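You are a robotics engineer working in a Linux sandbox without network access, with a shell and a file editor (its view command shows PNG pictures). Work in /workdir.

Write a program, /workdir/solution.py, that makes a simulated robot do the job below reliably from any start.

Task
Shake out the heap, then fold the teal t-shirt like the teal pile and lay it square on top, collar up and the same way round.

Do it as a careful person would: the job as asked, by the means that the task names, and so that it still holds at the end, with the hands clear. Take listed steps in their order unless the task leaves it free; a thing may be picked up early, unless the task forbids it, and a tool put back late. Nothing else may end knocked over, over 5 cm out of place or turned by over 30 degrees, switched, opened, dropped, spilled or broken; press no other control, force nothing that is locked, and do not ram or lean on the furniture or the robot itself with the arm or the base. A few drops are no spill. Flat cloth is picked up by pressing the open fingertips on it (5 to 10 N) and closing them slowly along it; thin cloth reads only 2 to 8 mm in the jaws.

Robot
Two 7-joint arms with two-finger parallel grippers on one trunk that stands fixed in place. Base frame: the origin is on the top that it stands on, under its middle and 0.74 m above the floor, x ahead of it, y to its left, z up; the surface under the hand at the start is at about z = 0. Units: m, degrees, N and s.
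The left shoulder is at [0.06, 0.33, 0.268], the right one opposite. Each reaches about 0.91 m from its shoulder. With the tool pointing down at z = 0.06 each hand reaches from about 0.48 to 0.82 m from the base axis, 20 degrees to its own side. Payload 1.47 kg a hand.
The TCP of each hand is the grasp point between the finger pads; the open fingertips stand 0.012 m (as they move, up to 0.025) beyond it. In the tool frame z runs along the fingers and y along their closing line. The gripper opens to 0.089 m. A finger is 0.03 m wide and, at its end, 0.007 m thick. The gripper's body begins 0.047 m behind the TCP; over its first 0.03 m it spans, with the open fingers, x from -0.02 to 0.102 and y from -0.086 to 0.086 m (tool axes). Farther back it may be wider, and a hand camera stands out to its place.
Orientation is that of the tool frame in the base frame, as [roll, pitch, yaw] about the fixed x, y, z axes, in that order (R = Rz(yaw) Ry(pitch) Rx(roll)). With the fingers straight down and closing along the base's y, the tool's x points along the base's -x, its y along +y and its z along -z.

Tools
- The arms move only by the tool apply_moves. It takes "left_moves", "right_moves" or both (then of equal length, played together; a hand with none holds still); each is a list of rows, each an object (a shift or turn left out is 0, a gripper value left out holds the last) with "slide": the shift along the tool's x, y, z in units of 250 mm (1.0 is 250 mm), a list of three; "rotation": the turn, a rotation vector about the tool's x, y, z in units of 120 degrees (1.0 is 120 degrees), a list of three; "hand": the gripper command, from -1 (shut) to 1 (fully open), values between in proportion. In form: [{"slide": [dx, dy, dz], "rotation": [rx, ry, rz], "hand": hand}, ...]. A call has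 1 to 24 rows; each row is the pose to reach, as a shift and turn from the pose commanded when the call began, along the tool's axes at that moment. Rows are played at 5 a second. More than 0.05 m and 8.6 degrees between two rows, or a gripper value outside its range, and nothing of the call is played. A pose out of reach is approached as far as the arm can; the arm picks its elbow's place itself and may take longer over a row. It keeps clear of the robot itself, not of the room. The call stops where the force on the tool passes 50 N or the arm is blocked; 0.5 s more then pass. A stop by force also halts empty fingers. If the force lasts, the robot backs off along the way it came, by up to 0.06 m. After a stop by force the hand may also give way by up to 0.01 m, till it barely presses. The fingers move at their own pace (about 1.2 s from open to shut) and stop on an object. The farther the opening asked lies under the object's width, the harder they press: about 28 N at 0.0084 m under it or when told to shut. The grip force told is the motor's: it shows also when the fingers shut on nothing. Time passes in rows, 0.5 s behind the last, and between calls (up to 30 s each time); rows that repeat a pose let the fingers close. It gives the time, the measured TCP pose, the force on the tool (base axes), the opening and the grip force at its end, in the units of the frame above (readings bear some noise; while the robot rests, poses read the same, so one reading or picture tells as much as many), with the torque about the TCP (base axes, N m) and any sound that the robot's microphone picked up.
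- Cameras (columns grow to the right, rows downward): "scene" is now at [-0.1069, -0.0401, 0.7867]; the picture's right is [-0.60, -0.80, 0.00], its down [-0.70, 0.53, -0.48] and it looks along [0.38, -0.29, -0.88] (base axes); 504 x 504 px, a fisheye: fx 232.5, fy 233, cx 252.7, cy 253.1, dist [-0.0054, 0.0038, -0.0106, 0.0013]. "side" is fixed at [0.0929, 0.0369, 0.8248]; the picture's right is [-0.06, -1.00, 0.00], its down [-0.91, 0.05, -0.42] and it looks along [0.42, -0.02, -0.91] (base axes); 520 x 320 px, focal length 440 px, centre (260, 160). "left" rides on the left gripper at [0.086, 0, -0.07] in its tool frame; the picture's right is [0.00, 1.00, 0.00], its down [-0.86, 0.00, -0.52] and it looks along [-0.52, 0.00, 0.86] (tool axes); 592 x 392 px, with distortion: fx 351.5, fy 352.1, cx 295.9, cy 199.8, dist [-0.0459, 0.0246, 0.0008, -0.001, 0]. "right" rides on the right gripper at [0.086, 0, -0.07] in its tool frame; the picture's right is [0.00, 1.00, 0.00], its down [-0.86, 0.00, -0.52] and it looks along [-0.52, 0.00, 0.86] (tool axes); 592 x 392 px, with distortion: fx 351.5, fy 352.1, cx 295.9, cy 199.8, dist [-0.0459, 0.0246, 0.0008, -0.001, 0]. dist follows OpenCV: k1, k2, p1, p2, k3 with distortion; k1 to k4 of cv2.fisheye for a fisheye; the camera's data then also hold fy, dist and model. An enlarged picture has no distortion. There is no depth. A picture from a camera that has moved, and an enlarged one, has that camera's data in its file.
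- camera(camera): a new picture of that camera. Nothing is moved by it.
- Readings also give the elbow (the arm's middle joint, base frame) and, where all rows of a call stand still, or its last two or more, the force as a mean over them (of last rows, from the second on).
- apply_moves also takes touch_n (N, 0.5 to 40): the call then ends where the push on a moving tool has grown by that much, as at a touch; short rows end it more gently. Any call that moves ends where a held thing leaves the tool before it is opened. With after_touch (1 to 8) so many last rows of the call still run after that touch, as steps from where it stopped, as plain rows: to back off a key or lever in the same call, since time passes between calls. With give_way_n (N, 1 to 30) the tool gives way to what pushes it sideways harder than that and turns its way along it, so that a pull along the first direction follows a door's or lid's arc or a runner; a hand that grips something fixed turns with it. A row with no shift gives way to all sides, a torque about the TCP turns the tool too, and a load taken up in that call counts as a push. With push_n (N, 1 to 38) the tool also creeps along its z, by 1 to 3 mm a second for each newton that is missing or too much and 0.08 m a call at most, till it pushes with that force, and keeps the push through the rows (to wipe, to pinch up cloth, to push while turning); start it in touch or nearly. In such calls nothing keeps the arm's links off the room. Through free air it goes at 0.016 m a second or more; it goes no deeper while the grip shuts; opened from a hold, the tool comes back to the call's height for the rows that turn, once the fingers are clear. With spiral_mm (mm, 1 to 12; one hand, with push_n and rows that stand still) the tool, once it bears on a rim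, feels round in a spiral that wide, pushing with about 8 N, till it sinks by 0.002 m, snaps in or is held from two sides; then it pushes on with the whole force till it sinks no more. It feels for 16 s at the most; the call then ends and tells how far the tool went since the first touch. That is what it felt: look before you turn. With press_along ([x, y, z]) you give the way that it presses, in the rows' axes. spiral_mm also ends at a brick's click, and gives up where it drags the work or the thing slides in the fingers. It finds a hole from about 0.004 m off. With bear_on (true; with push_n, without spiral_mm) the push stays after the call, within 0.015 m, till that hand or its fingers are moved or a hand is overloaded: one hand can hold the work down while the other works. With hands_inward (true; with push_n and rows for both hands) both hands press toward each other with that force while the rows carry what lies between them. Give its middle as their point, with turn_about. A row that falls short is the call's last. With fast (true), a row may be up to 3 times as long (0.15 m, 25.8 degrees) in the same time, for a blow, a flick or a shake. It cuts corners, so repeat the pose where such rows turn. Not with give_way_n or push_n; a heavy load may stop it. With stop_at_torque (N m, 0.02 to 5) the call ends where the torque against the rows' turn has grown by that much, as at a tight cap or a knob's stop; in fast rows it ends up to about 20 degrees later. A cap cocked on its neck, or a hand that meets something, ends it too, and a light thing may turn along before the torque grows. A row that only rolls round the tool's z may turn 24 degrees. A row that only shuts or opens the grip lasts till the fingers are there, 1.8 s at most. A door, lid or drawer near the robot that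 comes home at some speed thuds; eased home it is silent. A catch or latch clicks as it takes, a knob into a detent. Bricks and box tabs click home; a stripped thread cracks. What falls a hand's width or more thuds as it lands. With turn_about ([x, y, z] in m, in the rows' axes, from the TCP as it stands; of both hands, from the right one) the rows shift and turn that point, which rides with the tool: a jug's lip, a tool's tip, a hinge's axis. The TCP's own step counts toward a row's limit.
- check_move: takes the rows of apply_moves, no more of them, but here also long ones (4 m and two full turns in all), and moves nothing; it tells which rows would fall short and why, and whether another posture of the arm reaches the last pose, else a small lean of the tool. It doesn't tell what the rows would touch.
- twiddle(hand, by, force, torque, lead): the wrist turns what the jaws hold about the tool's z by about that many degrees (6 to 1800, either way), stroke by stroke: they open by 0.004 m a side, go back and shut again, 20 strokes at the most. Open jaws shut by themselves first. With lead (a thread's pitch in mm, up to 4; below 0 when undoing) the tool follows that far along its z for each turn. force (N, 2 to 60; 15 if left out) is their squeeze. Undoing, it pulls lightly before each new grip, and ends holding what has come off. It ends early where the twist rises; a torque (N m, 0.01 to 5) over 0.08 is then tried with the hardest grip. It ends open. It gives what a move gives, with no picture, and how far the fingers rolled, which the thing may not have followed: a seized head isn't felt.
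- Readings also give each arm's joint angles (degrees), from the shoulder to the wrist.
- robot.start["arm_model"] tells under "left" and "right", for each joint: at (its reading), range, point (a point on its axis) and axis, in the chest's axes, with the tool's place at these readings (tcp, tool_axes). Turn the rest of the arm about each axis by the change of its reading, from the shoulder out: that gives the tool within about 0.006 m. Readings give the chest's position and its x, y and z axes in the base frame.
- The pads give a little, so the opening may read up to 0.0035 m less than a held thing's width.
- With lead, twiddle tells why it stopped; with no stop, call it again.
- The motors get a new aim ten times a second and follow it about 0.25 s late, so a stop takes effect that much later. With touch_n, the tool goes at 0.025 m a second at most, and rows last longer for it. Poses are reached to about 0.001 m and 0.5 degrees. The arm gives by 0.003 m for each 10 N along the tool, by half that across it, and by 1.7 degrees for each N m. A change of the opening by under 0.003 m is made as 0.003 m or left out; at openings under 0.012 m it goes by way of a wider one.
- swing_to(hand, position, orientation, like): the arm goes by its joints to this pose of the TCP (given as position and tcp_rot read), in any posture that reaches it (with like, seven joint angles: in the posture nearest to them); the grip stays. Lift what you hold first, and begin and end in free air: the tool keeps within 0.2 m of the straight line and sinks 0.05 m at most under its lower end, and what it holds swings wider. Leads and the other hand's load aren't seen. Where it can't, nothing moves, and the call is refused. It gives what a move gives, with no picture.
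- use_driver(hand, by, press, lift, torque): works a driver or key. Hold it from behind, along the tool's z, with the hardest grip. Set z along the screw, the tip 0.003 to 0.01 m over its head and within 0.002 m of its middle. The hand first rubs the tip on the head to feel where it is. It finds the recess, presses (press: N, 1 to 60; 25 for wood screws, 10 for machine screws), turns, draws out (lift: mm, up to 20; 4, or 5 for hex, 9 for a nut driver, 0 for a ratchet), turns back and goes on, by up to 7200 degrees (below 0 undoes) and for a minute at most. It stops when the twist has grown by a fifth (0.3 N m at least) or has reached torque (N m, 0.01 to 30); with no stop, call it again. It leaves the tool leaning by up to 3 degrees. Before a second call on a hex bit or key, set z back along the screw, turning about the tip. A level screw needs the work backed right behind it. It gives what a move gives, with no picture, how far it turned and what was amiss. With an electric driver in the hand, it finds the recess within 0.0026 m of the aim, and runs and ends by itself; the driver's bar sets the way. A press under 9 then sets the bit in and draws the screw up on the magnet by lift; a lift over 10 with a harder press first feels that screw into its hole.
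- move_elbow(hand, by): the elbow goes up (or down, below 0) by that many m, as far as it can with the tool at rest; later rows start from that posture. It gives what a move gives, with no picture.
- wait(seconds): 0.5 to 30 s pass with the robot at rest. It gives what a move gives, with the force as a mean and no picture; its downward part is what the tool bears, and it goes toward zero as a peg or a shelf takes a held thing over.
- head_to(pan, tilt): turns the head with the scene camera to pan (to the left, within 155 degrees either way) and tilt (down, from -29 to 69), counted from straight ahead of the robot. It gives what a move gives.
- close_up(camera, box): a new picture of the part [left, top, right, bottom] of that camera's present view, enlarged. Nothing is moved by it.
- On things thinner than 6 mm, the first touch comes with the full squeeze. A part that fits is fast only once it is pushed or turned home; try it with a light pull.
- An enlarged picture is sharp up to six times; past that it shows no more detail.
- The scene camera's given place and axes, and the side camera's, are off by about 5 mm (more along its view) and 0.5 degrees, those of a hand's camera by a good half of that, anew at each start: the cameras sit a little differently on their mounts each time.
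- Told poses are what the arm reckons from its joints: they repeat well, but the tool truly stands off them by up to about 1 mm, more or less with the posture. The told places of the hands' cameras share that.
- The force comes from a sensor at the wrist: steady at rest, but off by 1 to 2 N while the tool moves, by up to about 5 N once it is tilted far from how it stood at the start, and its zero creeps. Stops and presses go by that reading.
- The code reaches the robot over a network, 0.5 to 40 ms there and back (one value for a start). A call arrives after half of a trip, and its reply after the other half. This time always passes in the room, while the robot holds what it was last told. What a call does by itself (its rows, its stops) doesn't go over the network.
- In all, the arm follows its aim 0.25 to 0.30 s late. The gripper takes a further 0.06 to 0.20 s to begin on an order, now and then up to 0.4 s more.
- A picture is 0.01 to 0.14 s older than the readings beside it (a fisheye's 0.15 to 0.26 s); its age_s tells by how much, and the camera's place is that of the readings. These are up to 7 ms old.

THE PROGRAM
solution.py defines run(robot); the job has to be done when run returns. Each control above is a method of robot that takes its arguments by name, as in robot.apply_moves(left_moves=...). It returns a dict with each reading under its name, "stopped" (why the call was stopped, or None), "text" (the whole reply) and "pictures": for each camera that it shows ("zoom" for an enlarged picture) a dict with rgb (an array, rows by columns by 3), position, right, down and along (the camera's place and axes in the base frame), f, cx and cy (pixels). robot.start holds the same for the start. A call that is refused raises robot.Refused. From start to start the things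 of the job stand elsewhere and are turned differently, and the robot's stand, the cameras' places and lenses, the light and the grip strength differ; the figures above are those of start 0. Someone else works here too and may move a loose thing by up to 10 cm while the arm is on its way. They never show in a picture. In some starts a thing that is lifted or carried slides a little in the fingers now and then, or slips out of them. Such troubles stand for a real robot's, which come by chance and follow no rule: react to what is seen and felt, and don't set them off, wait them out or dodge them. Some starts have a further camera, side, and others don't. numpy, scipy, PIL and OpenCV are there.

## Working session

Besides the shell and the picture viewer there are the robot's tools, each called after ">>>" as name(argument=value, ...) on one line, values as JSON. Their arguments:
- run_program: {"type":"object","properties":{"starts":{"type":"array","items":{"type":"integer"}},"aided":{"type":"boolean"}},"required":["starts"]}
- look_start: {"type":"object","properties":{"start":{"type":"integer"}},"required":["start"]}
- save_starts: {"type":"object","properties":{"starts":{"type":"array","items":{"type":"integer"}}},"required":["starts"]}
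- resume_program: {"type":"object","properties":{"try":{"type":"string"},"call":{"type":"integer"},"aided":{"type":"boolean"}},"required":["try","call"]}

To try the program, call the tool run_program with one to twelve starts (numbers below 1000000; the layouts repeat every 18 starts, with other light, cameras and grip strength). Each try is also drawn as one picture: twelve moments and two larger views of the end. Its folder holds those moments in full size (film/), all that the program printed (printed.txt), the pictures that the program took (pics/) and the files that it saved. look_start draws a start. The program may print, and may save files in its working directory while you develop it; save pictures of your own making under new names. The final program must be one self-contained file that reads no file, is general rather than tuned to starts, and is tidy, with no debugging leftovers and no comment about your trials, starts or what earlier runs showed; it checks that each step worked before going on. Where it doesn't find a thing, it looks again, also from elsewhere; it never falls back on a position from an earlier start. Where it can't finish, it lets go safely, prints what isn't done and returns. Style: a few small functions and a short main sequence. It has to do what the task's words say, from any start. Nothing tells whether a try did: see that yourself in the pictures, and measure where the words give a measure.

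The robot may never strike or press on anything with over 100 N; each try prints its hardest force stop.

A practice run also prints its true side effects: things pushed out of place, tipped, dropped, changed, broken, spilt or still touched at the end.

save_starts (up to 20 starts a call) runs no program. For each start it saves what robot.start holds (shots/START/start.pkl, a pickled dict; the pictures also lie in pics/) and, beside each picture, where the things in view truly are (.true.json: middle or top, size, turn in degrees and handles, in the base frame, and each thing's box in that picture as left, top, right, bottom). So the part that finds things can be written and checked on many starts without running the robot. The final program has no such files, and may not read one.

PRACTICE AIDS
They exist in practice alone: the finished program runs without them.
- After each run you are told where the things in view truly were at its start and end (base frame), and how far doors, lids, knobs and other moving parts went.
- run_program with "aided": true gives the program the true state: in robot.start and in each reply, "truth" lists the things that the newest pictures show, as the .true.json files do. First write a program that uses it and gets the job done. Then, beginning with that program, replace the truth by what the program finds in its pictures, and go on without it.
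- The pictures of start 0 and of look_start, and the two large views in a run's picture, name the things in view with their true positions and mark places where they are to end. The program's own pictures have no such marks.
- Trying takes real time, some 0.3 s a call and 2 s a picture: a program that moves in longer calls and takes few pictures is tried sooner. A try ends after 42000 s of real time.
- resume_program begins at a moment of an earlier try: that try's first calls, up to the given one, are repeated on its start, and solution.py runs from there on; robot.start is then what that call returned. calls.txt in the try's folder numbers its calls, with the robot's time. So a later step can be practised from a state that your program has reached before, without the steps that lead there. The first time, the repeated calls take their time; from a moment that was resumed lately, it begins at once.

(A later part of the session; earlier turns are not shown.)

```bash
cd /workdir && sed -n 420,810p solution.py
```

```text
    score = cv2.matchTemplate(field, patch, cv2.TM_CCORR).ravel() / near.sum() - 0.3 * np.linalg.norm(shifts, axis=1)
    return shifts[score >= score.max() - 0.002].mean(0), score.max()


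class Eyes:
    """Takes pictures, with the cameras' places corrected."""

    def __init__(self, arms):
        self.arms, self.robot = arms, arms.robot
        self.pan, self.head_error, self.error = None, np.zeros(3), {}
        for h in HANDS:
            pictures = [self.robot.start['pictures'][h], self.robot.camera(camera=h)['pictures'][h]]
            self.error[h] = camera_error(arms.reply, h, pictures)

    def head(self):
        lens = self.robot.start['pictures']['scene']
        box = [round(lens[centre] + side * 0.465 * lens['f']) for side in (-1, 1) for centre in ('cx', 'cy')]
        picture = self.robot.close_up(camera='scene', box=box)['pictures']['zoom']
        return dict(picture, position=picture['position'] + self.head_error)

    def survey(self):
        """Pictures by the head, looking ahead and then to either side, for as long as more are asked for."""
        for pan in (-3, -25, 20):
            if pan != self.pan:
                self.pan, self.arms.reply = pan, self.robot.head_to(pan=pan, tilt=58)
            yield self.head()

    def hand(self, hand):
        picture = self.robot.camera(camera=hand)['pictures'][hand]
        return dict(picture, position=picture['position'] + self.error[hand] @ camera_axes(picture))

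    def from_above(self, xy, height, lean):
        """A picture by the left hand's camera from that place; the more the fingers lean, the steeper it looks down."""
        p = at(xy, height) - Rot.from_euler('y', -lean, degrees=True).apply([0.086, 0, 0.07])
        self.arms.move(FAST, left=[to(p, 180, (lean, 0), OPEN), to(), to()])
        return self.hand('left')


def nearest(picture, z, xy):
    garments = [g for g in View(picture, z).garments() if np.linalg.norm(g.middle - xy) < 0.2]
    if not garments:
        raise Trouble('the teal cloth is not where it was seen')
    return min(garments, key=lambda g: np.linalg.norm(g.middle - xy))


class Pile:
    """The folded shirts, measured from above and then followed in the head's pictures."""

    def __init__(self, eyes, xy):
        self.eyes = eyes
        head = eyes.head()
        pictures = [eyes.from_above(xy + (0.11, aside), 0.44, 8) for aside in (0.14, 0)]
        motifs = [nearest(p, 0, xy).motif for p in pictures]
        if any(m is None for m in motifs):
            raise Trouble('the print on the pile does not show')
        rays = [(m - p['position'][:2]) / p['position'][2] for m, p in zip(motifs, pictures)]
        self.height = (motifs[0] - motifs[1]) @ (rays[0] - rays[1]) / np.sum((rays[0] - rays[1]) ** 2)
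        top = nearest(pictures[1], self.height, xy)
        middle, sides, angle = top.box()
        quarter = max(range(4), key=lambda k: way(angle + 90 * k) @ (middle - top.motif))
        self.middle, self.motif, self.motif_area = np.array(middle), top.motif, top.motif_area
        self.heading = heading(way(angle + 90 * quarter))
        self.length, self.width = sides[quarter % 2], sides[1 - quarter % 2]
        error = top.motif - nearest(head, self.height, xy).motif
        if np.linalg.norm(error) > 0.035:
            raise Trouble('the pile has been moved')
        eyes.head_error[:2] += error
        self.seen = nearest(dict(head, position=head['position'] + at(error, 0)), self.height, xy)

    def follow(self, head):
        """Take over where the head's picture has the pile, if it has been moved; tells whether it has."""
        shown = [g for g in View(head, self.height).garments() if abs(g.motif_area / self.seen.motif_area - 1) < 0.15]
        now = min(shown, key=lambda g: np.linalg.norm(g.motif - self.motif), default=None)
        if now is None or not 0.008 < np.linalg.norm(now.motif - self.motif) < 0.15:
            return False
        whole = abs(now.area / self.seen.area - 1) < 0.1
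        turn = (now.box()[2] - self.seen.box()[2] + 45) % 90 - 45 if whole else 0
        arm = self.middle - self.motif
        self.middle = now.motif + np.linalg.norm(arm) * way(heading(arm) + turn)
        self.motif, self.heading, self.seen = now.motif, self.heading + turn, now if whole else self.seen
        return True

    def covers(self, picture):
        """The cells of the table that it takes up or hides in that picture."""
        foot = np.array([self.middle + a * self.length / 2 * way(self.heading) + b * self.width / 2 * way(self.heading + 90)
                         for a in (1, -1) for b in (1, -1)])
        camera = picture['position']
        top = camera[:2] + (foot - camera[:2]) * camera[2] / (camera[2] - self.height)
        cells = np.round((np.r_[foot, top] - GRID[0, 0]) / CELL).astype(np.int32)[:, ::-1]
        return grown(cv2.fillConvexPoly(np.zeros(GRID.shape[:2], np.uint8), cv2.convexHull(cells.copy()), 1) > 0, 0.014)


def free_table(view, heap):
    """How far the bare table round the heap goes: to the left and right (y) and ahead (x)."""
    shade = np.log(cv2.GaussianBlur(view.rgb, (0, 0), 1) + 8)
    edges = (np.hypot(cv2.Sobel(shade, -1, 1, 0), cv2.Sobel(shade, -1, 0, 1)).max(2) > 0.45) & ~grown(heap.mask, 0.03)
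    x, y = GRID[:, 0, 0], GRID[0, :, 1]
    beside = y[edges[(x > 0.3) & (x < 0.6)].sum(0) > 5]
    left, right = min(beside[beside > heap.middle[1]], default=y[-1]), max(beside[beside < heap.middle[1]], default=y[0])
    ahead = x[(edges[:, (y > right) & (y < left)].mean(1) > 0.5) & (x > 0.55)]
    return left, right, min(ahead, default=x[-1])


# ---------------------------------------------------------------- the job

class Job:
    """Finds the pile and a place to work, and keeps an eye on the shirt."""

    def __init__(self, arms):
        self.arms = arms
        self.step, self.repeats, self.released, self.stacked = None, 0, [], False
        arms.move(FAST, left=[to(PARK['left'], 180, grip=OPEN), to()], right=[to(PARK['right'], grip=OPEN), to()])
        self.eyes = Eyes(arms)
        for head in self.eyes.survey():
            garments = View(head).garments()[:2]
            if len(garments) == 2:
                break
        else:
            raise Trouble('the heap and the pile are not both to be seen')
        pile, heap = sorted(garments, key=lambda g: np.prod(g.box()[1]) / g.area)
        self.pile = Pile(self.eyes, pile.middle)
        left, right, ahead = np.array(free_table(heap.view, heap)) + self.eyes.head_error[[1, 1, 0]]
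        self.neck = np.array([np.clip(ahead - 0.1, 0.58, 0.645), np.clip(right + 0.378, -0.1, 0.05)])
        self.left, self.room = np.clip(left, self.neck[1] + 0.12, self.neck[1] + 0.16), (right + 0.06, left - 0.045)

    def look(self):
        """The shirt as it lies on the table, and its body if it lies open."""
        self.arms.park()
        for head in self.eyes.survey():
            self.pile.follow(head)
            for shirt in View(head).garments(self.pile.covers(head)):
                return shirt, find_body(shirt, self.pile)
        raise Trouble('the shirt is not to be seen')


def reach(spots):
    """How far the arms must reach for these spots, and how far across each other."""
    return max(np.linalg.norm(spots[h] - SHOULDER[h][:2]) for h in HANDS) + max(0, spots['right'][1] - spots['left'][1])


def approach(job, shirt, spots, yaws, opening, radii=(0.13, 0.13), slack=0):
    """Bring the hands over two spots of the shirt; tells just where these are, seen from close by, and gives the views."""
    arms, shifts, views = job.arms, {}, {}
    for h in HANDS:
        arms.swing(h, READY[h], yaws[h])
    arms.move(FAST, **{h: [to(at(spots[h], 0.17), yaws[h], (0, 0), opening), to()] for h in HANDS})
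    for h, radius in zip(HANDS, radii):
        picture = job.eyes.hand(h)
        views[h] = View(picture, share=0.57)
        views[h].seen &= ~job.pile.covers(picture)
        shifts[h], agreement = offset(views[h], shirt.view, spots[h], radius)
        if agreement < 0.55 or np.linalg.norm(shifts[h]) > 0.03 + slack:
            raise Trouble('the shirt has been moved')
    return {h: spots[h] + shifts[h] * (np.linalg.norm(shifts[h]) > slack) for h in HANDS}, views


def pinch(arms, spots, opening, thickness=THIN):
    """Press the open fingertips on the cloth and close them; where they take too little, smooth it out and try wider."""
    for width, least in ((opening, thickness), (opening + 0.006, THIN), (opening + 0.02, THIN)):
        arms.move(FAST, **{h: [to(at(spots[h], TIP + 0.07), grip=width)] * 2 for h in HANDS})
        arms.move(touch=12, **{h: to(at(spots[h], TIP + 0.015)) for h in HANDS})
        if arms.reply['stopped']:
            raise Trouble('something stands under the fingers')
        arms.press([width] * 6 + [0], 7.5)
        if all(arms.holds(h) and arms.opening(h) > least for h in HANDS):
            return
        arms.press([0.3 * width, 0.6 * width, 0.8 * width, width, width], 6)
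    raise Trouble('the cloth did not come between the fingers')


def clear_spot(job, shirt, spot):
    """That spot, or else the nearest one of the shirt at which the fingers keep clear of the things beside the bare table."""
    right, left = job.room
    inner = GRID[~grown(~shirt.mask, 0.012) & (GRID[..., 1] > right) & (GRID[..., 1] < left)]
    return spot if right < spot[1] < left or not len(inner) else inner[np.linalg.norm(inner - spot, axis=1).argmin()]


def spots_to_shake(job, shirt, body):
    """Where the hands take the shirt to shake it: by its ends, and at further attempts by other spots than the last time."""
    if job.repeats:
        pairs = [pair for pair in shirt.pairs() if any(all(math.dist(spot, p) > 0.1 for p in job.released) for spot in pair)]
    else:
        pairs = [shirt.ends(body.across)] if body else []
    pairs = [pair for pair in pairs if math.dist(*pair) > 0.17] or [shirt.ends()]
    pair = [clear_spot(job, shirt, spot) for spot in pairs[job.repeats // 2 % len(pairs)]]
    return min((dict(zip(HANDS, pair[::order])) for order in (1, -1)), key=reach)


def shake_out(job, shirt, body):
    """Shake the shirt by its outermost ends and lay it face up, with the hem where the hands can take it."""
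    arms, y = job.arms, job.neck[1] - 0.115
    if max(shirt.box()[1]) < 0.3:
        arms.swing('left', READY['left'], 180)
        shirt = nearest(job.eyes.from_above(shirt.middle - (0.02, 0), 0.48, 22), FLAT, shirt.middle)
    spots, wrists = spots_to_shake(job, shirt, body), {'left': 66, 'right': 140}
    spots, _ = approach(job, shirt, spots, {h: yaw_at(h, spots[h], wrists[h]) for h in HANDS}, 0.035, (0.05, 0.05), 0.012)
    pinch(arms, spots, 0.035)
    widest = np.clip(arms.half(), 0.84 * job.pile.length, 0.23)
    arms.move(**{h: to(at(spots[h], 0.12)) for h in HANDS})
    arms.carry(min(arms.half() + 0.02, widest - 0.03), [((0.46, y), 0.40, 90)], wrists)
    arms.carry(widest, [((0.46, y), 0.40, 90)], wrists, touch=4)
    half = arms.half()
    arms.shake()
    head = job.eyes.head()
    reaches_table = any(g.outline[:, 0].min() < 0.465 for g in View(head).garments(job.pile.covers(head)))
    more = 0.11 if reaches_table else 0
    if motif_of(View(head, 0.31 - more).yellow & around((0.5, y), 0.15))[1] > 0.8 * job.pile.motif_area:
        arms.carry(half - 0.004, [((0.33 - 0.7 * more, y), 0.31 + more, 90), ((0.60 + 0.3 * more, y), 0.07, 90)], wrists)
    else:
        x, hem = max(0.41, 0.23 + half), job.left - 0.05
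        arms.carry(half - 0.012, [((x + 0.02, hem - 0.08), 0.42 + more, 140), ((x, hem), 0.41 + more, 180)], wrists, ease=0.8)
        arms.carry(half - 0.014, [((x, hem), 0.35 + more, 180)] + [((x, hem - 0.27), z, 175) for z in (0.08 + more, 0.08)], wrists)
    arms.release(0.035)
    job.released = [arms.position(h)[:2] for h in HANDS]
    arms.jerk([(0, z) for z in (0.06, 0.06, -0.02, -0.02) * 2 + (0.04,)])      # a sleeve may still hang on a finger


def hem_corners(body):
    hem = unit(body.corner(1) - body.corner(-1))
    return {h: body.corner(SIDE[h]) + 0.015 * body.along - SIDE[h] * 0.018 * hem for h in HANDS}


def lay_flat(job, shirt, body):
    """Shake the shirt by its hem corners and draw it out on the table, neck first."""
    arms, length, spots = job.arms, 2.12 * job.pile.length, hem_corners(body)
    start = (heading(spots['left'] - spots['right']) + 90) % 360 - 90
    turn = LIE + 90 - start

    def below_neck(distance, aside=0):
        return job.neck - distance * way(LIE) + aside * way(LIE + 90)

    yaws = {h: arms.best_yaw(h, start - 90, [(spots[h], 0)] + [(below_neck(d, SIDE[h] * 0.14), turn) for d in (0, length)]) for h in HANDS}
    spots, _ = approach(job, shirt, spots, yaws, 0.03)
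    pinch(arms, spots, 0.03)
    half = arms.half()
    arms.carry(half, [((spots['left'] + spots['right']) / 2 + 0.1 * body.along, 0.25, start + 0.3 * turn),
                      (below_neck(0.22), 0.45, start + 0.7 * turn), (below_neck(0.22), 0.53, LIE + 90)])
    arms.shake()
    arms.carry(half, [(below_neck(-0.02), length + 0.025, LIE + 90, 25 * way(LIE))], speed=0.16, ease=1.1)
    arms.carry(half, [(below_neck(-0.01), length - 0.005, LIE + 90), (below_neck(length - 0.065), 0.075, LIE + 90, (0, 0)),
                      (below_neck(length - 0.02), TIP + 0.012, LIE + 90)])
    arms.release()


def untucked_sides(job, shirt, body):
    """The sides of the shirt that are still to be tucked under: 1 for the left one, -1 for the right."""
    beyond = {s: (s * (body.v - shirt.motif @ body.across)).max() - job.pile.width / 2 for s in (1, -1)}
    return [s for s in beyond if beyond[s] > 0.04 or (beyond[s] > beyond[-s] and beyond[s] + beyond[-s] > 0.032)]


def tuck(job, shirt, body):
    """Lift one side by its fold line till it hangs, and lay it down again outward, so that it ends up underneath."""
    side, *other = untucked_sides(job, shirt, body)
    arms, out, width = job.arms, side * body.across, job.pile.width
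    if other:
        pulls = {'left': 0.065, 'right': 0.065}
        hem = (body.corner(1) + body.corner(-1)) / 2 + (width / 2 - 0.011) * out
    else:
        pulls = {'left': 0.012, 'right': 0.004}
        hem = body.corner(-side) + (width - 0.024) * out
    near, far = body.collar(shirt)[::side]
    shoulder = (near + far) / 2 - 0.039 * body.along + (width / 2 - 0.004) * out
    spots = {'left': shoulder, 'right': body.point(np.polyval(body.hem, hem @ body.across) + 0.022, hem @ body.across)}
    yaws = {h: arms.best_yaw(h, heading(out), [(spots[h] + v * out, 0) for v in (-0.12, 0, pulls[h])]) for h in HANDS}
    spots, views = approach(job, shirt, spots, yaws, 0.035, (0.075, 0.13))      # short of the sleeve, which may stand up
    spots['left'] = shoulder - near + body.peak(GRID[views['left'].teal & views['left'].seen], near + spots['left'] - shoulder)
    pinch(arms, spots, 0.035)
    lifts = {'left': 0.142, 'right': 0.11}
    up = {h: [(-0.35 * z, 0.55 * z), (-0.85 * z, z)] for h, z in lifts.items()}
    down = {h: [(-0.7 * z, 0.75 * z), (-0.03, 0.025), (pulls[h], 0.012)] for h, z in lifts.items()}
    for path in (up, down):
        arms.move(0.15, **{h: [to(at(spots[h] + SIDE[h] * 0.003 * body.along + v * out, TIP + z)) for v, z in path[h]] for h in HANDS})
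        arms.check_hold()
    arms.release()


def lift_strip(job, shirt, body):
    """Take the strip, with the sides under it, where it is to be folded, and lift it till both halves hang."""
    arms, pile = job.arms, job.pile
    middle = body.middle_at(shirt.motif @ body.along - (pile.length / 2 - np.linalg.norm(pile.middle - pile.motif)) - 0.011)
    by_edges, by_collar = body.middle_at(body.u.max() - 0.05) - middle, sum(body.collar(shirt)) / 2 - shirt.motif
    across = heading(unit(by_edges) + unit(by_collar)) + 90
    aside = way(across)
    spots = {h: middle + SIDE[h] * 0.068 * aside for h in HANDS}
    yaws = {h: arms.best_yaw(h, across - 90, [(spots[h], 0), (pile.middle, pile.heading + 90 - across)], SIDE[h] * aside) for h in HANDS}
    middle = sum(approach(job, shirt, spots, yaws, 0.05)[0].values()) / 2
    arms.together(0.054, [(middle, 0.13, across, (0, 0))], splay=4)
    pinch(arms, {h: arms.pose[h][:2].copy() for h in HANDS}, 0.05, THICK)
    arms.carry(0.06, [(middle, TIP + z, across, (0, 0)) for z in (0.05, pile.height + pile.length + 0.055)], splay=SPLAY, speed=0.15, ease=0.8)


def stack(job):
    """Lay the hanging shirt on the pile, from the collar's edge to the fold's, and stroke the fold flat."""
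    arms, pile = job.arms, job.pile
    edge, half = pile.length / 2, arms.half()

    def over_pile(along, z):
        """Where the fingertips are to be; both hands lean as the left one has to, so that they keep clear of each other."""
        p, aside = at(pile.middle + along * way(pile.heading), TIP + pile.height + z), way(pile.heading + 90)
        lean = needed_lean('left', p + at(half * aside, 0), -SPLAY * aside)
        return p[:2] - TIP * np.radians(lean), p[2], pile.heading + 90, lean

    for _ in range(3):
        arms.carry(half, [over_pile(edge + 0.04, pile.length + 0.03)], splay=SPLAY, speed=0.2, ease=0.8)
        if not pile.follow(job.eyes.head()):
            break
    arms.carry(half, [over_pile(edge + 0.035, pile.length - 0.01), over_pile(0.063 - edge, 0.05), over_pile(0.02 - edge, 0.024)],
               splay=SPLAY, speed=0.15)
    arms.release(0.04)
    job.stacked = True
    for grip in (0.04, 0):
        arms.together(half + 0.005, [over_pile(0.044 - edge, 0.065)], splay=SPLAY, grip=grip)
    arms.together(half + 0.005, [over_pile(0.044 - edge, 0.029), over_pile(0.012 - edge, 0.022), over_pile(0.012 - edge, 0.06)],
                  splay=SPLAY, speed=0.1)
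    arms.together(half + 0.03, [over_pile(-0.04, 0.16)], splay=SPLAY, speed=FAST)


def faults(job):
    """What a look from above finds amiss with the shirt on the pile."""
    pile = job.pile
    job.arms.park(['right'])
    job.arms.swing('left', READY['left'], 180)
    top = nearest(job.eyes.from_above(pile.middle + (0.11, 0), 0.46, 8), pile.height + 0.025, pile.middle)
    job.arms.park()
    extent = abs((top.outline - pile.middle) @ np.array([way(pile.heading), way(pile.heading + 90)]).T).max(0)
    beyond = (extent - (pile.length / 2, pile.width / 2)).max()
    found = []
    if beyond > 0.02:
        found.append('it sticks out by %.1f cm' % (100 * beyond))
    if top.motif is None or np.linalg.norm(top.motif - pile.motif) > 0.025:
        found.append('its print is not over that of the pile')
    return found


def needed_step(job, shirt, body):
    """The step that the shirt needs next, as it lies now."""
    spread = body is not None and body.length > 1.8 * job.pile.length
    if body is None or (spread and shirt.motif_area < 0.5 * job.pile.motif_area):
        return shake_out
    if spread and body.fault < 0.0035 and abs(heading(body.along) - LIE) < 20:
        return tuck if untucked_sides(job, shirt, body) else lift_strip
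    return lay_flat if body.width > 1.55 * job.pile.width and reach(hem_corners(body)) < 0.76 else shake_out


def next_step(job):
    """Take the step that the shirt needs, or shake it out afresh where that step gets no further."""
    shirt, body = job.look()
    step = needed_step(job, shirt, body)
    if step is job.step and job.repeats >= 3:
        step = shake_out
    job.step, job.repeats = step, job.repeats + 1 if step is job.step else 0
    step(job, shirt, body)
    if step is lift_strip:
        stack(job)


def let_go(arms):
    """Lay out on the table whatever still hangs from the hands, open them and draw them back."""
    holding = [h for h in HANDS if arms.holds(h) and arms.pose[h][2] > 0.2]
    try:
        for h in set(HANDS) - set(holding):
            arms.move(0.25, **{h: [to(grip=0.04), to(arms.pose[h][:3] + 0.12 * (SHOULDER[h] - arms.pose[h][:3]) + [0, 0, 0.03])]})
            arms.park([h])
        if holding:
            middle = np.mean([arms.pose[h][:3] for h in holding], 0)
            arms.move(0.25, **{h: [to(arms.pose[h][:3] - middle + p, tilt=(0, 0)) for p in ((0.3, -0.15, middle[2]), (0.6, -0.15, 0.08))] for h in holding})
    except (Trouble, arms.robot.Refused) as trouble:
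        print('While letting go:', trouble)
    arms.reply = arms.robot.apply_moves(left_moves=[{'hand': 0}], right_moves=[{'hand': 0}])


def run(robot):
    arms, job = Arms(robot), None
    for _ in range(20):
        try:
            job = job or Job(arms)
            if not job.stacked:
                next_step(job)
            if job.stacked:
                found = faults(job)
                print('Not done: the shirt is on the pile, but ' + ' and '.join(found) if found else 'The shirt lies folded on the pile.')
                return
        except (Trouble, robot.Refused) as trouble:
            print('Trying again:', trouble)
            let_go(arms)
    stacked = job and job.stacked
    print('Not done: how the shirt lies on the pile could not be checked.' if stacked else 'Not done: the shirt is not folded and stacked.')
```

```bash
cd /workdir && cat dev/t20.py && python dev/t20.py 039 && cat dev/pat.py && cat dev/res1.py && cat dev/build.sh && ls runs | tail -15
```

```text
"""t20.py RUN...: unaided runs: final top view in the frame of the pile as first seen, with measures"""
import sys,glob,json,cv2,numpy as np; sys.path.insert(0,'/workdir/dev'); import vis
exec(''.join(open('/workdir/dev/%s.py'%n).read() for n in ('head','move','see','steps')))
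def load(f):
    p=json.load(open(f[:-3]+'json')); p['rgb']=cv2.imread(f)[:,:,::-1].copy(); p['position']=np.array(p['position']); return p
def rect(p,c,ang,z,res=0.001,h=0.15):
    a=np.arange(h,-h,-res); U,V=np.meshgrid(a,a,indexing='ij')
    P=c+U[...,None]*way(ang)+V[...,None]*way(ang+90)
    uv=project(p,np.dstack([P,np.full(U.shape,z)])).astype(np.float32)
    im=cv2.remap(p['rgb'][:,:,::-1].copy(),uv,None,cv2.INTER_CUBIC)
    im=np.clip(im*min(2.5,200/np.percentile(im,90)),0,255).astype(np.uint8)
    px=lambda u,v:(int(round((h-v)/res)),int(round((h-u)/res)))
    cv2.rectangle(im,px(0.107,0.088),px(-0.107,-0.088),(255,255,0),1)
    cv2.rectangle(im,px(0.1145+0.015,0.0945+0.015),px(-0.1145-0.015,-0.0945-0.015),(0,0,255),1)
    return im
ims=[];labels=[]
for d in sum([sorted(glob.glob('/workdir/runs/%s*/'%r)) for r in sys.argv[1:]],[]):
    ps=[load(f) for f in sorted(glob.glob(d+'pics/*_left.png'))]
    tops=[p for p in ps if abs(p['position'][2]-0.44)<0.006]; ends=[p for p in ps if abs(p['position'][2]-0.46)<0.006]
    if not ends: print(d,'no end'); continue
    xy=tops[1]['position'][:2]-(0.11,0)
    top=nearest(tops[1],0.038,xy); m,sides,ang=top.box(); m=np.array(m)
    q=max(range(4),key=lambda k:way(ang+90*k)@(m-top.motif)); ang+=90*q
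    for p in ends:
        g=nearest(p,0.06,xy); u,v=(g.outline-m)@way(ang),(g.outline-m)@way(ang+90); b=g.box()
        w=lambda lo,hi:'%+.0f/%+.0f'%(1000*v[(u>lo)&(u<hi)].max(),1000*v[(u>lo)&(u<hi)].min())
        print(d[14:-1],'pile %.0fx%.0f'%(1000*sides[q%2],1000*sides[1-q%2]),'u %+.0f/%+.0f'%(1000*u.max(),1000*u.min()),'v far',w(0.02,0.2),'near',w(-0.2,-0.07),'box %.0fx%.0f turn %+.1f fill %.2f'%(1000*max(b[1]),1000*min(b[1]),(b[2]-ang+45)%90-45,g.area/np.prod(b[1])),'print %+.0f %+.0f'%(1000*(g.motif-top.motif)@way(ang),1000*(g.motif-top.motif)@way(ang+90)))
        ims.append(rect(p,m,ang,0.06)); labels.append(d[14:-1])
vis.sheet(ims,6 if len(ims)>8 else 3 if len(ims)<7 else 4,labels=labels)
039_start600012 pile 215x179 u +123/-114 v far +100/-97 near +87/-88 box 234x197 turn +1.2 fill 0.88 print +2 +6
039_start600013 pile 212x174 u +122/-110 v far +101/-103 near +83/-89 box 230x204 turn +1.1 fill 0.87 print +3 -0
039_start600014 pile 212x176 u +119/-108 v far +84/-89 near +82/-78 box 226x173 turn -1.3 fill 0.91 print +3 -1
039_start600015 pile 215x178 u +116/-115 v far +104/-105 near +89/-87 box 228x210 turn +1.0 fill 0.86 print +0 -7
039_start600016 pile 215x178 u +108/-118 v far +100/-98 near +83/-83 box 226x198 turn +1.1 fill 0.87 print -9 -0
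039_start600017 pile 215x177 u +117/-116 v far +93/-112 near +84/-92 box 230x205 turn -2.9 fill 0.86 print -4 -8
039_start600018 pile 218x179 u +125/-115 v far +94/-88 near +86/-81 box 239x182 turn -0.8 fill 0.90 print +5 +7
039_start600019 pile 215x178 u +123/-111 v far +98/-92 near +85/-82 box 234x188 turn +3.4 fill 0.89 print +4 +3
039_start600020 pile 217x180 u +125/-114 v far +108/-93 near +84/-84 box 239x201 turn +0.9 fill 0.86 print +4 +0
039_start600021 pile 213x176 u +121/-110 v far +99/-96 near +87/-79 box 229x196 turn +1.4 fill 0.86 print +0 +1
039_start600022 pile 215x178 u +125/-111 v far +93/-93 near +86/-81 box 233x186 turn +1.7 fill 0.89 print +5 +1
039_start600023 pile 216x179 u +123/-114 v far +96/-94 near +85/-89 box 234x190 turn +2.2 fill 0.89 print +5 -5

def square_up(job, variant):
    arms, pile = job.arms, job.pile
    out = {h: SIDE[h] * way(pile.heading + 90) for h in HANDS}
    lean = 10

    def beside(h, along, face, z):
        """The hand with the face of its fingertips that far from the pile's middle line."""
        p = at(pile.middle + along * way(pile.heading) + (face + 0.007) * out[h], TIP + pile.height + z)
        tilt = -lean * out[h]
        tilt = tilt + needed_lean(h, p, tilt)
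        return to(p - at(TIP * np.radians(tilt), 0), yaws[h], tilt, 0)

    yaws = {h: arms.best_yaw(h, pile.heading + 90, [(pile.middle + 0.11 * out[h], 0)]) for h in HANDS}
    print('yaws', yaws, {h: arms.pose[h][3] for h in HANDS})
    wide, half = pile.width / 2 + 0.04, pile.width / 2
    arms.move(FAST, **{h: [to(at(arms.pose[h], max(0.2, arms.pose[h][2]))), beside(h, 0.07, wide + 0.02, 0.13), beside(h, 0.07, wide, 0.06), to()] for h in HANDS})
    for along in (0.07, 0.03):
        if variant == 1:
            path = [(wide, -0.006), (half + 0.007, -0.006)]
        else:
            path = [(wide - 0.015, -0.006), (half + 0.012, -0.006), (half + 0.007, 0.01), (half - 0.004, 0.01)]
        arms.move(0.08, **{h: [beside(h, along, v, z) for v, z in path] + [to()] for h in HANDS})
        job.eyes.head()
        arms.move(0.08, **{h: [beside(h, along, half + 0.025, path[-1][1])] for h in HANDS})
    arms.move(0.25, **{h: [beside(h, 0.03, wide, 0.13)] for h in HANDS})

def faults(job):
    for variant in (1, 2):
        STATE['robot'].tag = 'before%d' % variant; print('== before', variant)
        print(_faults(job))
        STATE['robot'].close_up(camera='scene', box=pile_box(job.pile))
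        STATE['robot'].tag = 'pat%d' % variant; print('== pat', variant)
        try:
            for h in HANDS: job.arms.swing(h, READY[h], 180 * SIDE[h])
            square_up(job, variant)
        except Trouble as t:
            print('Trying pat:', t); let_go(job.arms)
    job.arms.park(['left'])
    job.arms.move(FAST, right=to(at(job.pile.middle - 0.15 * way(job.pile.heading + 90), 0.22), job.arms.best_yaw('right', job.pile.heading, [(job.pile.middle, 0)], -way(job.pile.heading + 90)), (0, 0)))
    side_view(job, 'peek'); STATE['robot'].tag = 'stack_faults'; print('== stack_faults')
    return _faults(job)


def run(robot):
    arms = Arms(robot)
    for h in HANDS:
        y = yaw_at(h, arms.pose[h], SIDE[h] * arms.reply[h + '_joint angles'][6])
        arms.pose[h][3] = y + (arms.pose[h][3] - y + 180) % 360 - 180
        arms.settle(h)
    def say(tag):
        print(tag, round(arms.reply['time'], 1), [(np.round(arms.position(h), 4).tolist(), arms.opening(h), np.round(arms.reply[h + '_force']).tolist()) for h in HANDS])
    say('start')
    across = heading(arms.pose['left'] - arms.pose['right'])
    middle = (arms.pose['left'][:2] + arms.pose['right'][:2]) / 2
    spots = {h: middle + SIDE[h] * 0.054 * way(across) for h in HANDS}
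    robot.camera(camera='right')
    arms.play({h: [(arms.pose[h], w) for w in (0.015, 0.03, 0.04, 0.05, 0.05)] for h in HANDS}, push_n=6)
    say('undone')
    for h in HANDS:
        arms.pose[h][2] = arms.position(h)[2]
    robot.camera(camera='right')
    arms.move(**{h: [to(at(spots[h], 0.05)), to(at(spots[h], 0.17))] for h in HANDS})
    robot.camera(camera='right'); robot.camera(camera='left')
    pinch(arms, spots, 0.056)
    say('again')
    job = Job.__new__(Job); job.arms = arms
    job.eyes = e = Eyes.__new__(Eyes); e.arms, e.robot, e.pan, e.head_error, e.error = arms, robot, -3, np.zeros(3), {h: np.zeros(3) for h in HANDS}
    e.head = lambda: None
    job.pile = pile = Pile.__new__(Pile)
    pile.middle, pile.heading = (np.array([0.312, 0.172]), 1.0) if middle[1] < -0.125 else (np.array([0.294, 0.237]), 15.0)
    pile.length, pile.width, pile.height, pile.follow = 0.214, 0.177, 0.038, lambda head: False
    pile.motif = pile.middle - 0.064 * way(pile.heading)
    arms.carry(0.06, [(middle, TIP + z, across, (0, 0)) for z in (0.05, pile.height + pile.length + 0.055)], splay=SPLAY, speed=0.15, ease=0.8)
    say('lifted')
    stack(job)
    print(faults(job))
#!/bin/sh
cd /workdir
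cat dev/head.py dev/move.py dev/see.py dev/steps.py > solution.py
for f in "$@"; do cat dev/$f.py >> solution.py; done
python -c "import ast;ast.parse(open('solution.py').read())" && wc -l solution.py
038_start7
038_start8
038_start9
039_start600012
039_start600013
039_start600014
039_start600015
039_start600016
039_start600017
039_start600018
039_start600019
039_start600020
039_start600021
039_start600022
039_start600023
```

View /workdir/tmp/v.png

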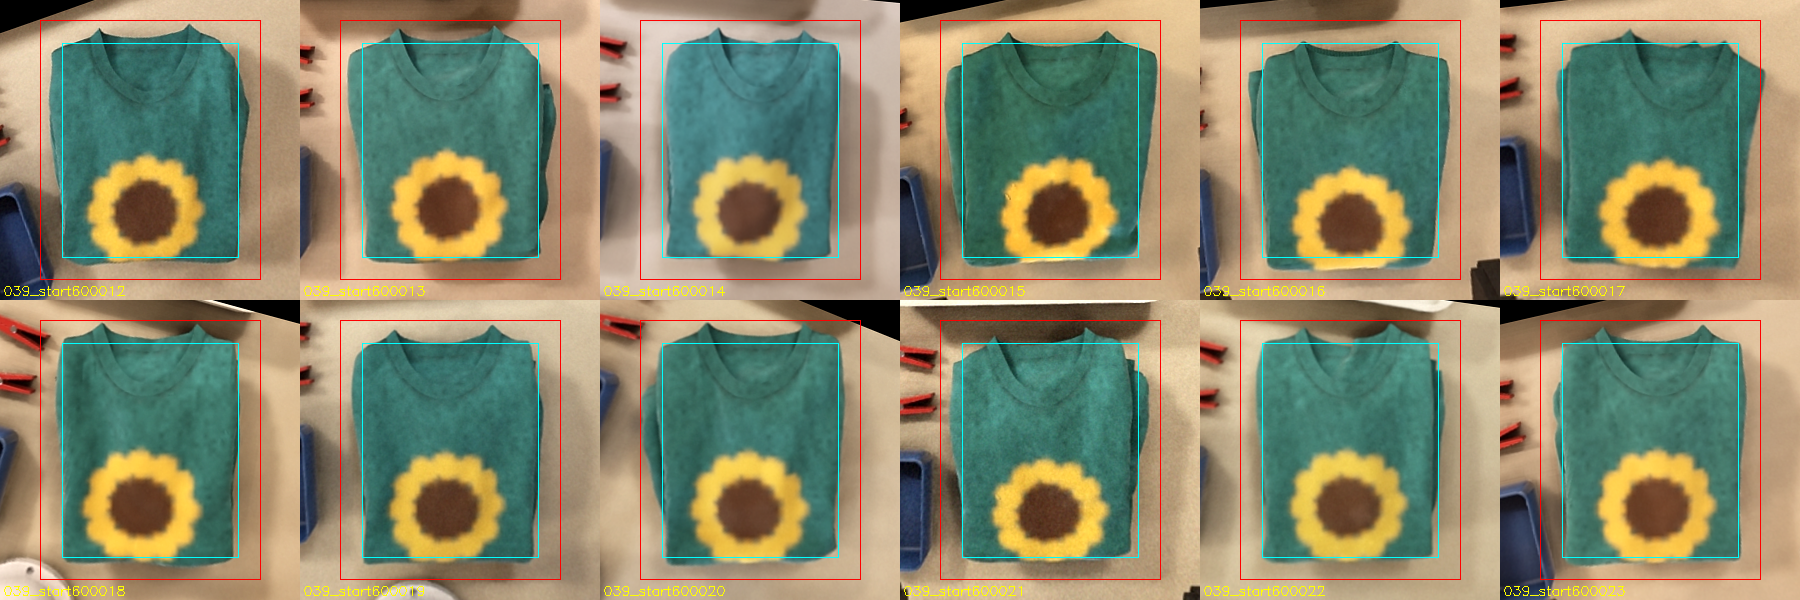

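```bash
cd /workdir && ls runs/039_start600017 runs/039_start600017/pics && cat runs/039_start600017/printed.txt && tail -25 runs/039_start600017/calls.txt && ls shots | head -30 && cat shots/0/pics/*side.true.json | head -60
```

```text
runs/039_start600017:
calls.txt
film
film.png
pics
printed.txt
solution.py

runs/039_start600017/pics:
000_left.json
000_left.png
000_right.json
000_right.png
000_scene.json
000_scene.png
000_side.json
000_side.png
003_left.json
003_left.png
004_right.json
004_right.png
006_zoom.json
006_zoom.png
007_zoom.json
007_zoom.png
010_left.json
010_left.png
012_left.json
012_left.png
014_zoom.json
014_zoom.png
018_left.json
018_left.png
023_left.json
023_left.png
024_right.json
024_right.png
034_zoom.json
034_zoom.png
042_zoom.json
042_zoom.png
048_left.json
048_left.png
049_right.json
049_right.png
062_zoom.json
062_zoom.png
067_left.json
067_left.png
068_right.json
068_right.png
079_zoom.json
079_zoom.png
084_left.json
084_left.png
085_right.json
085_right.png
095_zoom.json
095_zoom.png
100_left.json
100_left.png
101_right.json
101_right.png
109_zoom.json
109_zoom.png
121_left.json
121_left.png
Not done: the shirt is on the pile, but it sticks out by 2.3 cm
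75 128.1 s apply_moves
76 128.1 s close_up
77 131.2 s swing_to
78 134.1 s swing_to
79 135.4 s apply_moves
80 135.4 s camera
81 135.5 s camera
82 136.5 s apply_moves
83 137.4 s apply_moves
84 140.2 s apply_moves
85 143.7 s apply_moves
86 147.1 s apply_moves
87 150.0 s apply_moves
88 150.1 s close_up
89 153.4 s apply_moves
90 154.5 s apply_moves
91 155.5 s apply_moves
92 156.7 s apply_moves
93 158.5 s apply_moves
94 160.0 s apply_moves
95 162.0 s apply_moves
96 164.4 s swing_to
97 165.5 s apply_moves
98 165.5 s camera
99 167.5 s apply_moves
0
1
10
1000
1001
1002
1003
1004
1005
1006
1007
1008
1009
1010
1011
1012
1013
1014
1015
1016
1017
1018
1019
11
12
13
14
15
16
17
{"time_s": 0.0, "things": [{"name": "teal t-shirt", "centre": [0.441, -0.067, 0.032], "corners": [[0.39, -0.168, 0.004], [0.558, -0.019, 0.008], [0.485, 0.031, 0.002], [0.341, -0.138, 0.004]], "top_z": 0.111, "own_corners": [[0.445, -0.146, 0.001], [0.436, -0.074, 0.001], [0.539, -0.018, 0.001], [0.364, -0.122, 0.001]], "lies_open": 0.21, "neck": [0.463, 0.017, 0.005], "box": [252, 122, 355, 218]}, {"name": "folded teal t-shirt", "centre": [0.304, 0.184, 0.031], "size": [0.189, 0.229, 0.021], "yaw": -110.0, "tilt": 0, "foot_top_z": [0.021, 0.042], "box": [110, 182, 237, 315]}, {"name": "folded teal t-shirt", "centre": [0.303, 0.191, 0.01], "size": [0.189, 0.229, 0.021], "yaw": -113.0, "tilt": 0, "foot_top_z": [-0.002, 0.022], "box": [108, 220, 235, 319]}, {"name": "laundry tray", "centre": [0.619, 0.245, 0.03], "size": [0.3, 0.23, 0.06], "yaw": -90.0, "tilt": 0, "foot_top_z": [0.0, 0.06], "box": [64, 48, 221, 156]}, {"name": "storm peg", "centre": [0.42, 0.37, 0.008], "size": [0.076, 0.02, 0.016], "yaw": -100.0, "tilt": 0, "foot_top_z": [0.0, 0.016], "box": [63, 188, 104, 202]}, {"name": "storm peg", "centre":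 [0.36, 0.37, 0.008], "size": [0.076, 0.02, 0.016], "yaw": -82.0, "tilt": 0, "foot_top_z": [0.0, 0.016], "box": [58, 213, 101, 230]}, {"name": "peg tin", "centre": [0.25, 0.37, 0.02], "size": [0.075, 0.12, 0.04], "yaw": -90.0, "tilt": 0, "foot_top_z": [0.0, 0.04], "box": [40, 244, 96, 318]}]}
```

```bash
cd /workdir && cat dev/t41.py && python dev/t41.py 038 2>&1 | tail -16; cat dev/wrap.py | head -90; cat dev/var.py; cat dev/vis.py | head -40
```

```text
"""t41.py GLOB...: statistics of the END lines of logging runs"""
import sys,glob,re,numpy as np
for g in sys.argv[1:]:
    T=[]
    for d in sorted(sum([glob.glob('/workdir/runs/'+x+'/') for x in g.split('+')],[])):
        L=[l for l in open(d+'log.txt') if l.startswith('END ')]
        if not L: continue
        m=re.match(r'END neck (\[.*?\]) corners (\[\[.*?\]\]) own (\[\[.*?\]\]) (.*)',L[0]); n,c,o,z=[np.array(eval(x)) for x in m.groups()]
        far=c[c[:,0]>0]; near=c[c[:,0]<0]
        if len(far)!=2: continue
        row=1000*np.array([n[0],n[1],far[:,1].max(),far[:,1].min(),np.ptp(far[:,1]),near[:,1].max(),near[:,1].min(),np.ptp(near[:,1]),near[:,0].mean(),o[0,1],o[1,1],o[0,1]-o[1,1],o[2,1],o[3,1],z])
        T.append(row); print('%-14s'%d[14:-1],' '.join('%5.0f'%x for x in row))
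    print(' '*14,' '.join('%5s'%x for x in 'necku neckv farL farR farW nearL nearR nearW foldu hemL hemR hemW sl1 sl2 top'.split()))
    print('%-14s'%'mean',' '.join('%5.0f'%x for x in np.mean(T,0))); print('%-14s'%'sd',' '.join('%5.0f'%x for x in np.std(T,0,ddof=1))); print()
numpy/_core/fromnumeric.py:3860: RuntimeWarning: Mean of empty slice.
  return _methods._mean(a, axis=axis, dtype=dtype,
numpy/_core/_methods.py:144: RuntimeWarning: invalid value encountered in scalar divide
  ret = ret.dtype.type(ret / rcount)
               necku neckv  farL  farR  farW nearL nearR nearW foldu  hemL  hemR  hemW   sl1   sl2   top
Traceback (most recent call last):
  File "/workdir/dev/t41.py", line 14, in <module>
    print('%-14s'%'mean',' '.join('%5.0f'%x for x in np.mean(T,0))); print('%-14s'%'sd',' '.join('%5.0f'%x for x in np.std(T,0,ddof=1))); print()
                                                     ~~~~~~~^^^^^
TypeError: 'numpy.float64' object is not iterable


# ================================================================ development logging
import pickle, time, traceback
T0 = time.time()
_print = print
def print(*a):
    with open('log.txt', 'a') as f:
        _print(*a, file=f)
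def R3(x):
    return np.round(np.array(x, float), 3).tolist()
class Proxy:
    def __init__(self, robot):
        self.r, self.start, self.Refused, self.n, self.truth, self.tag = robot, robot.start, robot.Refused, 0, robot.start.get('truth'), 'start'
    def __getattr__(self, name):
        def call(**kw):
            self.n += 1
            r = getattr(self.r, name)(**kw)
            if name in ('camera', 'close_up'):
                p = next(iter(r['pictures'].values()))
                self.truth = r.get('truth')
                pickle.dump((p, self.truth, {k: v for k, v in STATE['arms'].reply.items() if k not in ('pictures', 'arm_model')}), open('s%03d_%s_%s.pkl' % (self.n, self.tag, kw['camera']), 'wb'))
            elif 'left_position' in r:
                print(' #%d %s%s t=%.1f real=%.0f' % (self.n, name[:5], ''.join(' ' + k for k in kw if k in ('push_n', 'fast')), r['time'], time.time() - T0),
                      *['| %s w=%.4f F=%s %s' % (R3(r[h + '_position']), r[h + '_gripper_width'], np.round(r[h + '_force']).astype(int).tolist(), np.round(r[h + '_joint angles']).astype(int).tolist()) for h in HANDS], r['stopped'] or '')
                for line in r['text'].splitlines():
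                    if 'reach' in line or 'sound' in line or 'heard' in line:
                        print('    !!', line[:300])
            return r
        return call
STATE = {}
STOP = True
P = {}
LIMIT = 400
def logged(name, after=None):
    f = globals()[name]
    def g(*a, **k):
        if after is None:
            print('==', name); STATE['robot'].tag = name
            if name == 'tuck' and STATE.get('injected') and STOP:
                raise RuntimeError('recovered')
        out = f(*a, **k)
        if after: after(out, *a)
        return out
    globals()[name] = g
_tuck = tuck
def tuck(job, shirt, body):
    job.pile.width += P.get('wider', 0)
    try:
        _tuck(job, shirt, body)
    finally:
        job.pile.width -= P.get('wider', 0)
for n in ('shake_out', 'lay_flat', 'tuck', 'lift_strip', 'stack', 'let_go'):
    logged(n)
logged('offset', lambda o, *a: print('   offset', R3(o[0]), 'agreement %.2f' % o[1], 'spot', R3(a[2])))
logged('camera_error', lambda o, *a: print('   camera error', R3(o * 1000)))
logged('free_table', lambda o, *a: print('   free', R3(o)))
def thing(name):
    c = [t for t in (STATE['robot'].truth or []) if t['name'] == name]
    return max(c, key=lambda t: t['centre'][2]) if c else None
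_look = Job.look
def look(job):
    STATE['robot'].tag = 'look'
    if 'job' not in STATE:
        STATE['job'] = job; p = job.pile
        print('PILE', R3(p.middle), R3([p.heading, p.length, p.width, p.height, p.motif_area * 100]), 'head error', R3(job.eyes.head_error), 'neck', R3(job.neck), 'left', R3(job.left), thing('folded teal t-shirt'))
    s, b = _look(job)
    if job.arms.reply['time'] > LIMIT:
        raise RuntimeError('time limit')
    text = 'LOOK area %.3f motif %s %.4f' % (s.area, s.motif is not None and R3(s.motif), s.motif_area)
    if b is not None:
        m = (s.middle if s.motif is None else s.motif) @ b.across
        text += ' fault %.4f w %.3f head %.1f len %.3f corners %s hem %s most %s' % (b.fault, b.width, heading(b.along), np.ptp(b.u), R3([b.corner(1), b.corner(-1)]), R3([b.corner(k) @ b.across - m for k in (1, -1)]), R3([b.v.max() - m, b.v.min() - m]))
    print(text)
    t = thing('teal t-shirt')
    if t: print('    truth', {k: t[k] for k in ('own_corners', 'neck', 'top_z', 'lies_open')})
    return s, b
Job.look = look
_init = Arms.__init__
def init(self, robot):
    _init(self, robot); STATE['arms'] = self
Arms.__init__ = init
IDS = {0: [0.4493, 0.1116, 0.2817, 0.3525, -0.171, 0.3416], 1: [0.3374, 0.1991, 0.3409, 0.4472, -0.1194, 0.2699], 2: [0.3794, 0.0972, 0.3516, 0.3522, -0.1713, 0.3548], 3: [0.4471, 0.1196, 0.2644, 0.3343, -0.2045, 0.3672], 4: [0.377, 0.1064, 0.3706, 0.3363, -0.2008, 0.3724], 5: [0.3828, 0.0813, 0.3071, 0.348, -0.1794, 0.371], 6: [0.4452, 0.1273, 0.2731, 0.3628, -0.1473, 0.3148], 7: [0.3292, 0.2123, 0.3706, 0.4362, -0.1546, 0.2765], 8: [0.3859, 0.0686, 0.3318, 0.3697, -0.2784, 0.3023], 9: [0.377, 0.1056, 0.3497, 0.4062, -0.2219, 0.3019], 10: [0.4355, 0.1576, 0.2983, 0.4967, -0.336, 0.2717], 11: [0.4519, 0.0992, 0.2627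, 0.3278, -0.2144, 0.362], 12: [0.4366, 0.1538, 0.282, 0.4063, -0.2208, 0.3146], 13: [0.3709, 0.1227, 0.3644, 0.3401, -0.1942, 0.3401], 14: [0.3826, 0.087, 0.3375, 0.3983, -0.2348, 0.3144], 15: [0.385, 0.0712, 0.3329, 0.3845, -0.2572, 0.3523], 16: [0.3864, 0.062, 0.3372, 0.3978, -0.2365, 0.2824], 17: [0.3703, 0.1279, 0.3047, 0.382, -0.2597, 0.2933]}
def side_view(job, tag):
    arms, pile = job.arms, job.pile
    STATE['robot'].tag = tag
    back = arms.pose['right'].copy()
    out = way(pile.heading + 90)
    arms.move(FAST, right=[to(at(pile.middle - 0.2 * out + 0.02 * way(pile.heading), 0.2), tilt=40 * out), to(at(pile.middle - 0.17 * out + 0.02 * way(pile.heading), 0.115)), to(), to()])
    job.eyes.hand('right')
VAR = {}
import numpy as np, cv2, json, pickle, glob
def load(path):
    p=json.load(open(path[:-4]+'.json')); p={k:(np.array(v) if isinstance(v,list) else v) for k,v in p.items()}
    p['rgb']=cv2.imread(path)[:,:,::-1].copy(); return p
def project(p,X):
    d=np.asarray(X,float)-p['position']
    x,y,z=d@p['right'],d@p['down'],d@p['along']
    x,y=x/z,y/z
    if p.get('model')=='fisheye':
        r=np.hypot(x,y)+1e-12; t=np.arctan(r); k=p['dist']; s=t*(1+k[0]*t**2+k[1]*t**4+k[2]*t**6+k[3]*t**8)/r; x,y=x*s,y*s
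    elif p.get('model')=='radial':
        k1,k2,p1,p2,k3=p['dist']; r2=x*x+y*y; s=1+k1*r2+k2*r2**2+k3*r2**3
        x,y=x*s+2*p1*x*y+p2*(r2+2*x*x),y*s+p1*(r2+2*y*y)+2*p2*x*y
    return np.stack([p['f']*x+p['cx'],p.get('fy',p['f'])*y+p['cy']],-1)
def top(p,x0=0.05,x1=0.85,y0=-0.6,y1=0.4,res=0.002,z=0.0,grid=True,marks=()):
    xs=np.arange(x1,x0,-res); ys=np.arange(y1,y0,-res)
    X,Y=np.meshgrid(xs,ys,indexing='ij')
    uv=project(p,np.stack([X,Y,np.full_like(X,z)],-1)).astype(np.float32)
    im=cv2.remap(p['rgb'][:,:,::-1].copy(),uv[...,0],uv[...,1],cv2.INTER_CUBIC)
    px=lambda q:(int(round((y1-q[1])/res)),int(round((x1-q[0])/res)))
    if grid:
        for x in np.arange(np.ceil(x0*10)/10,x1,0.1):
            cv2.putText(im,'%.1f'%x,(0,px((x,0))[1]+4),0,0.4,(0,0,255),1)
            for y in np.arange(np.ceil(y0*10)/10,y1,0.1): cv2.drawMarker(im,px((x,y)),(0,0,255),cv2.MARKER_CROSS,5)
        for y in np.arange(np.ceil(y0*10)/10,y1,0.1): cv2.putText(im,'%.1f'%y,(px((0,y))[0]-12,12),0,0.4,(0,0,255),1)
    for i,m in enumerate(marks):
        cv2.circle(im,px(m),3,(255,0,255),-1); cv2.putText(im,str(i),(px(m)[0]+4,px(m)[1]),0,0.45,(255,255,255),1)
    return im
def sheet(ims,cols,path='/workdir/tmp/v.png',scale=1.0,labels=None):
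    h=max(i.shape[0] for i in ims); w=max(i.shape[1] for i in ims)
    rows=(len(ims)+cols-1)//cols; out=np.zeros((rows*h,cols*w,3),np.uint8)
    for k,i in enumerate(ims): out[k//cols*h:k//cols*h+i.shape[0],k%cols*w:k%cols*w+i.shape[1]]=i
    if scale!=1: out=cv2.resize(out,None,fx=scale,fy=scale,interpolation=cv2.INTER_AREA)
    for k,l in enumerate(labels or []): cv2.putText(out,str(l),(int(k%cols*w*scale)+3,int((k//cols+1)*h*scale)-5),0,0.45,(0,255,255),1)
    cv2.imwrite(path,out)
```

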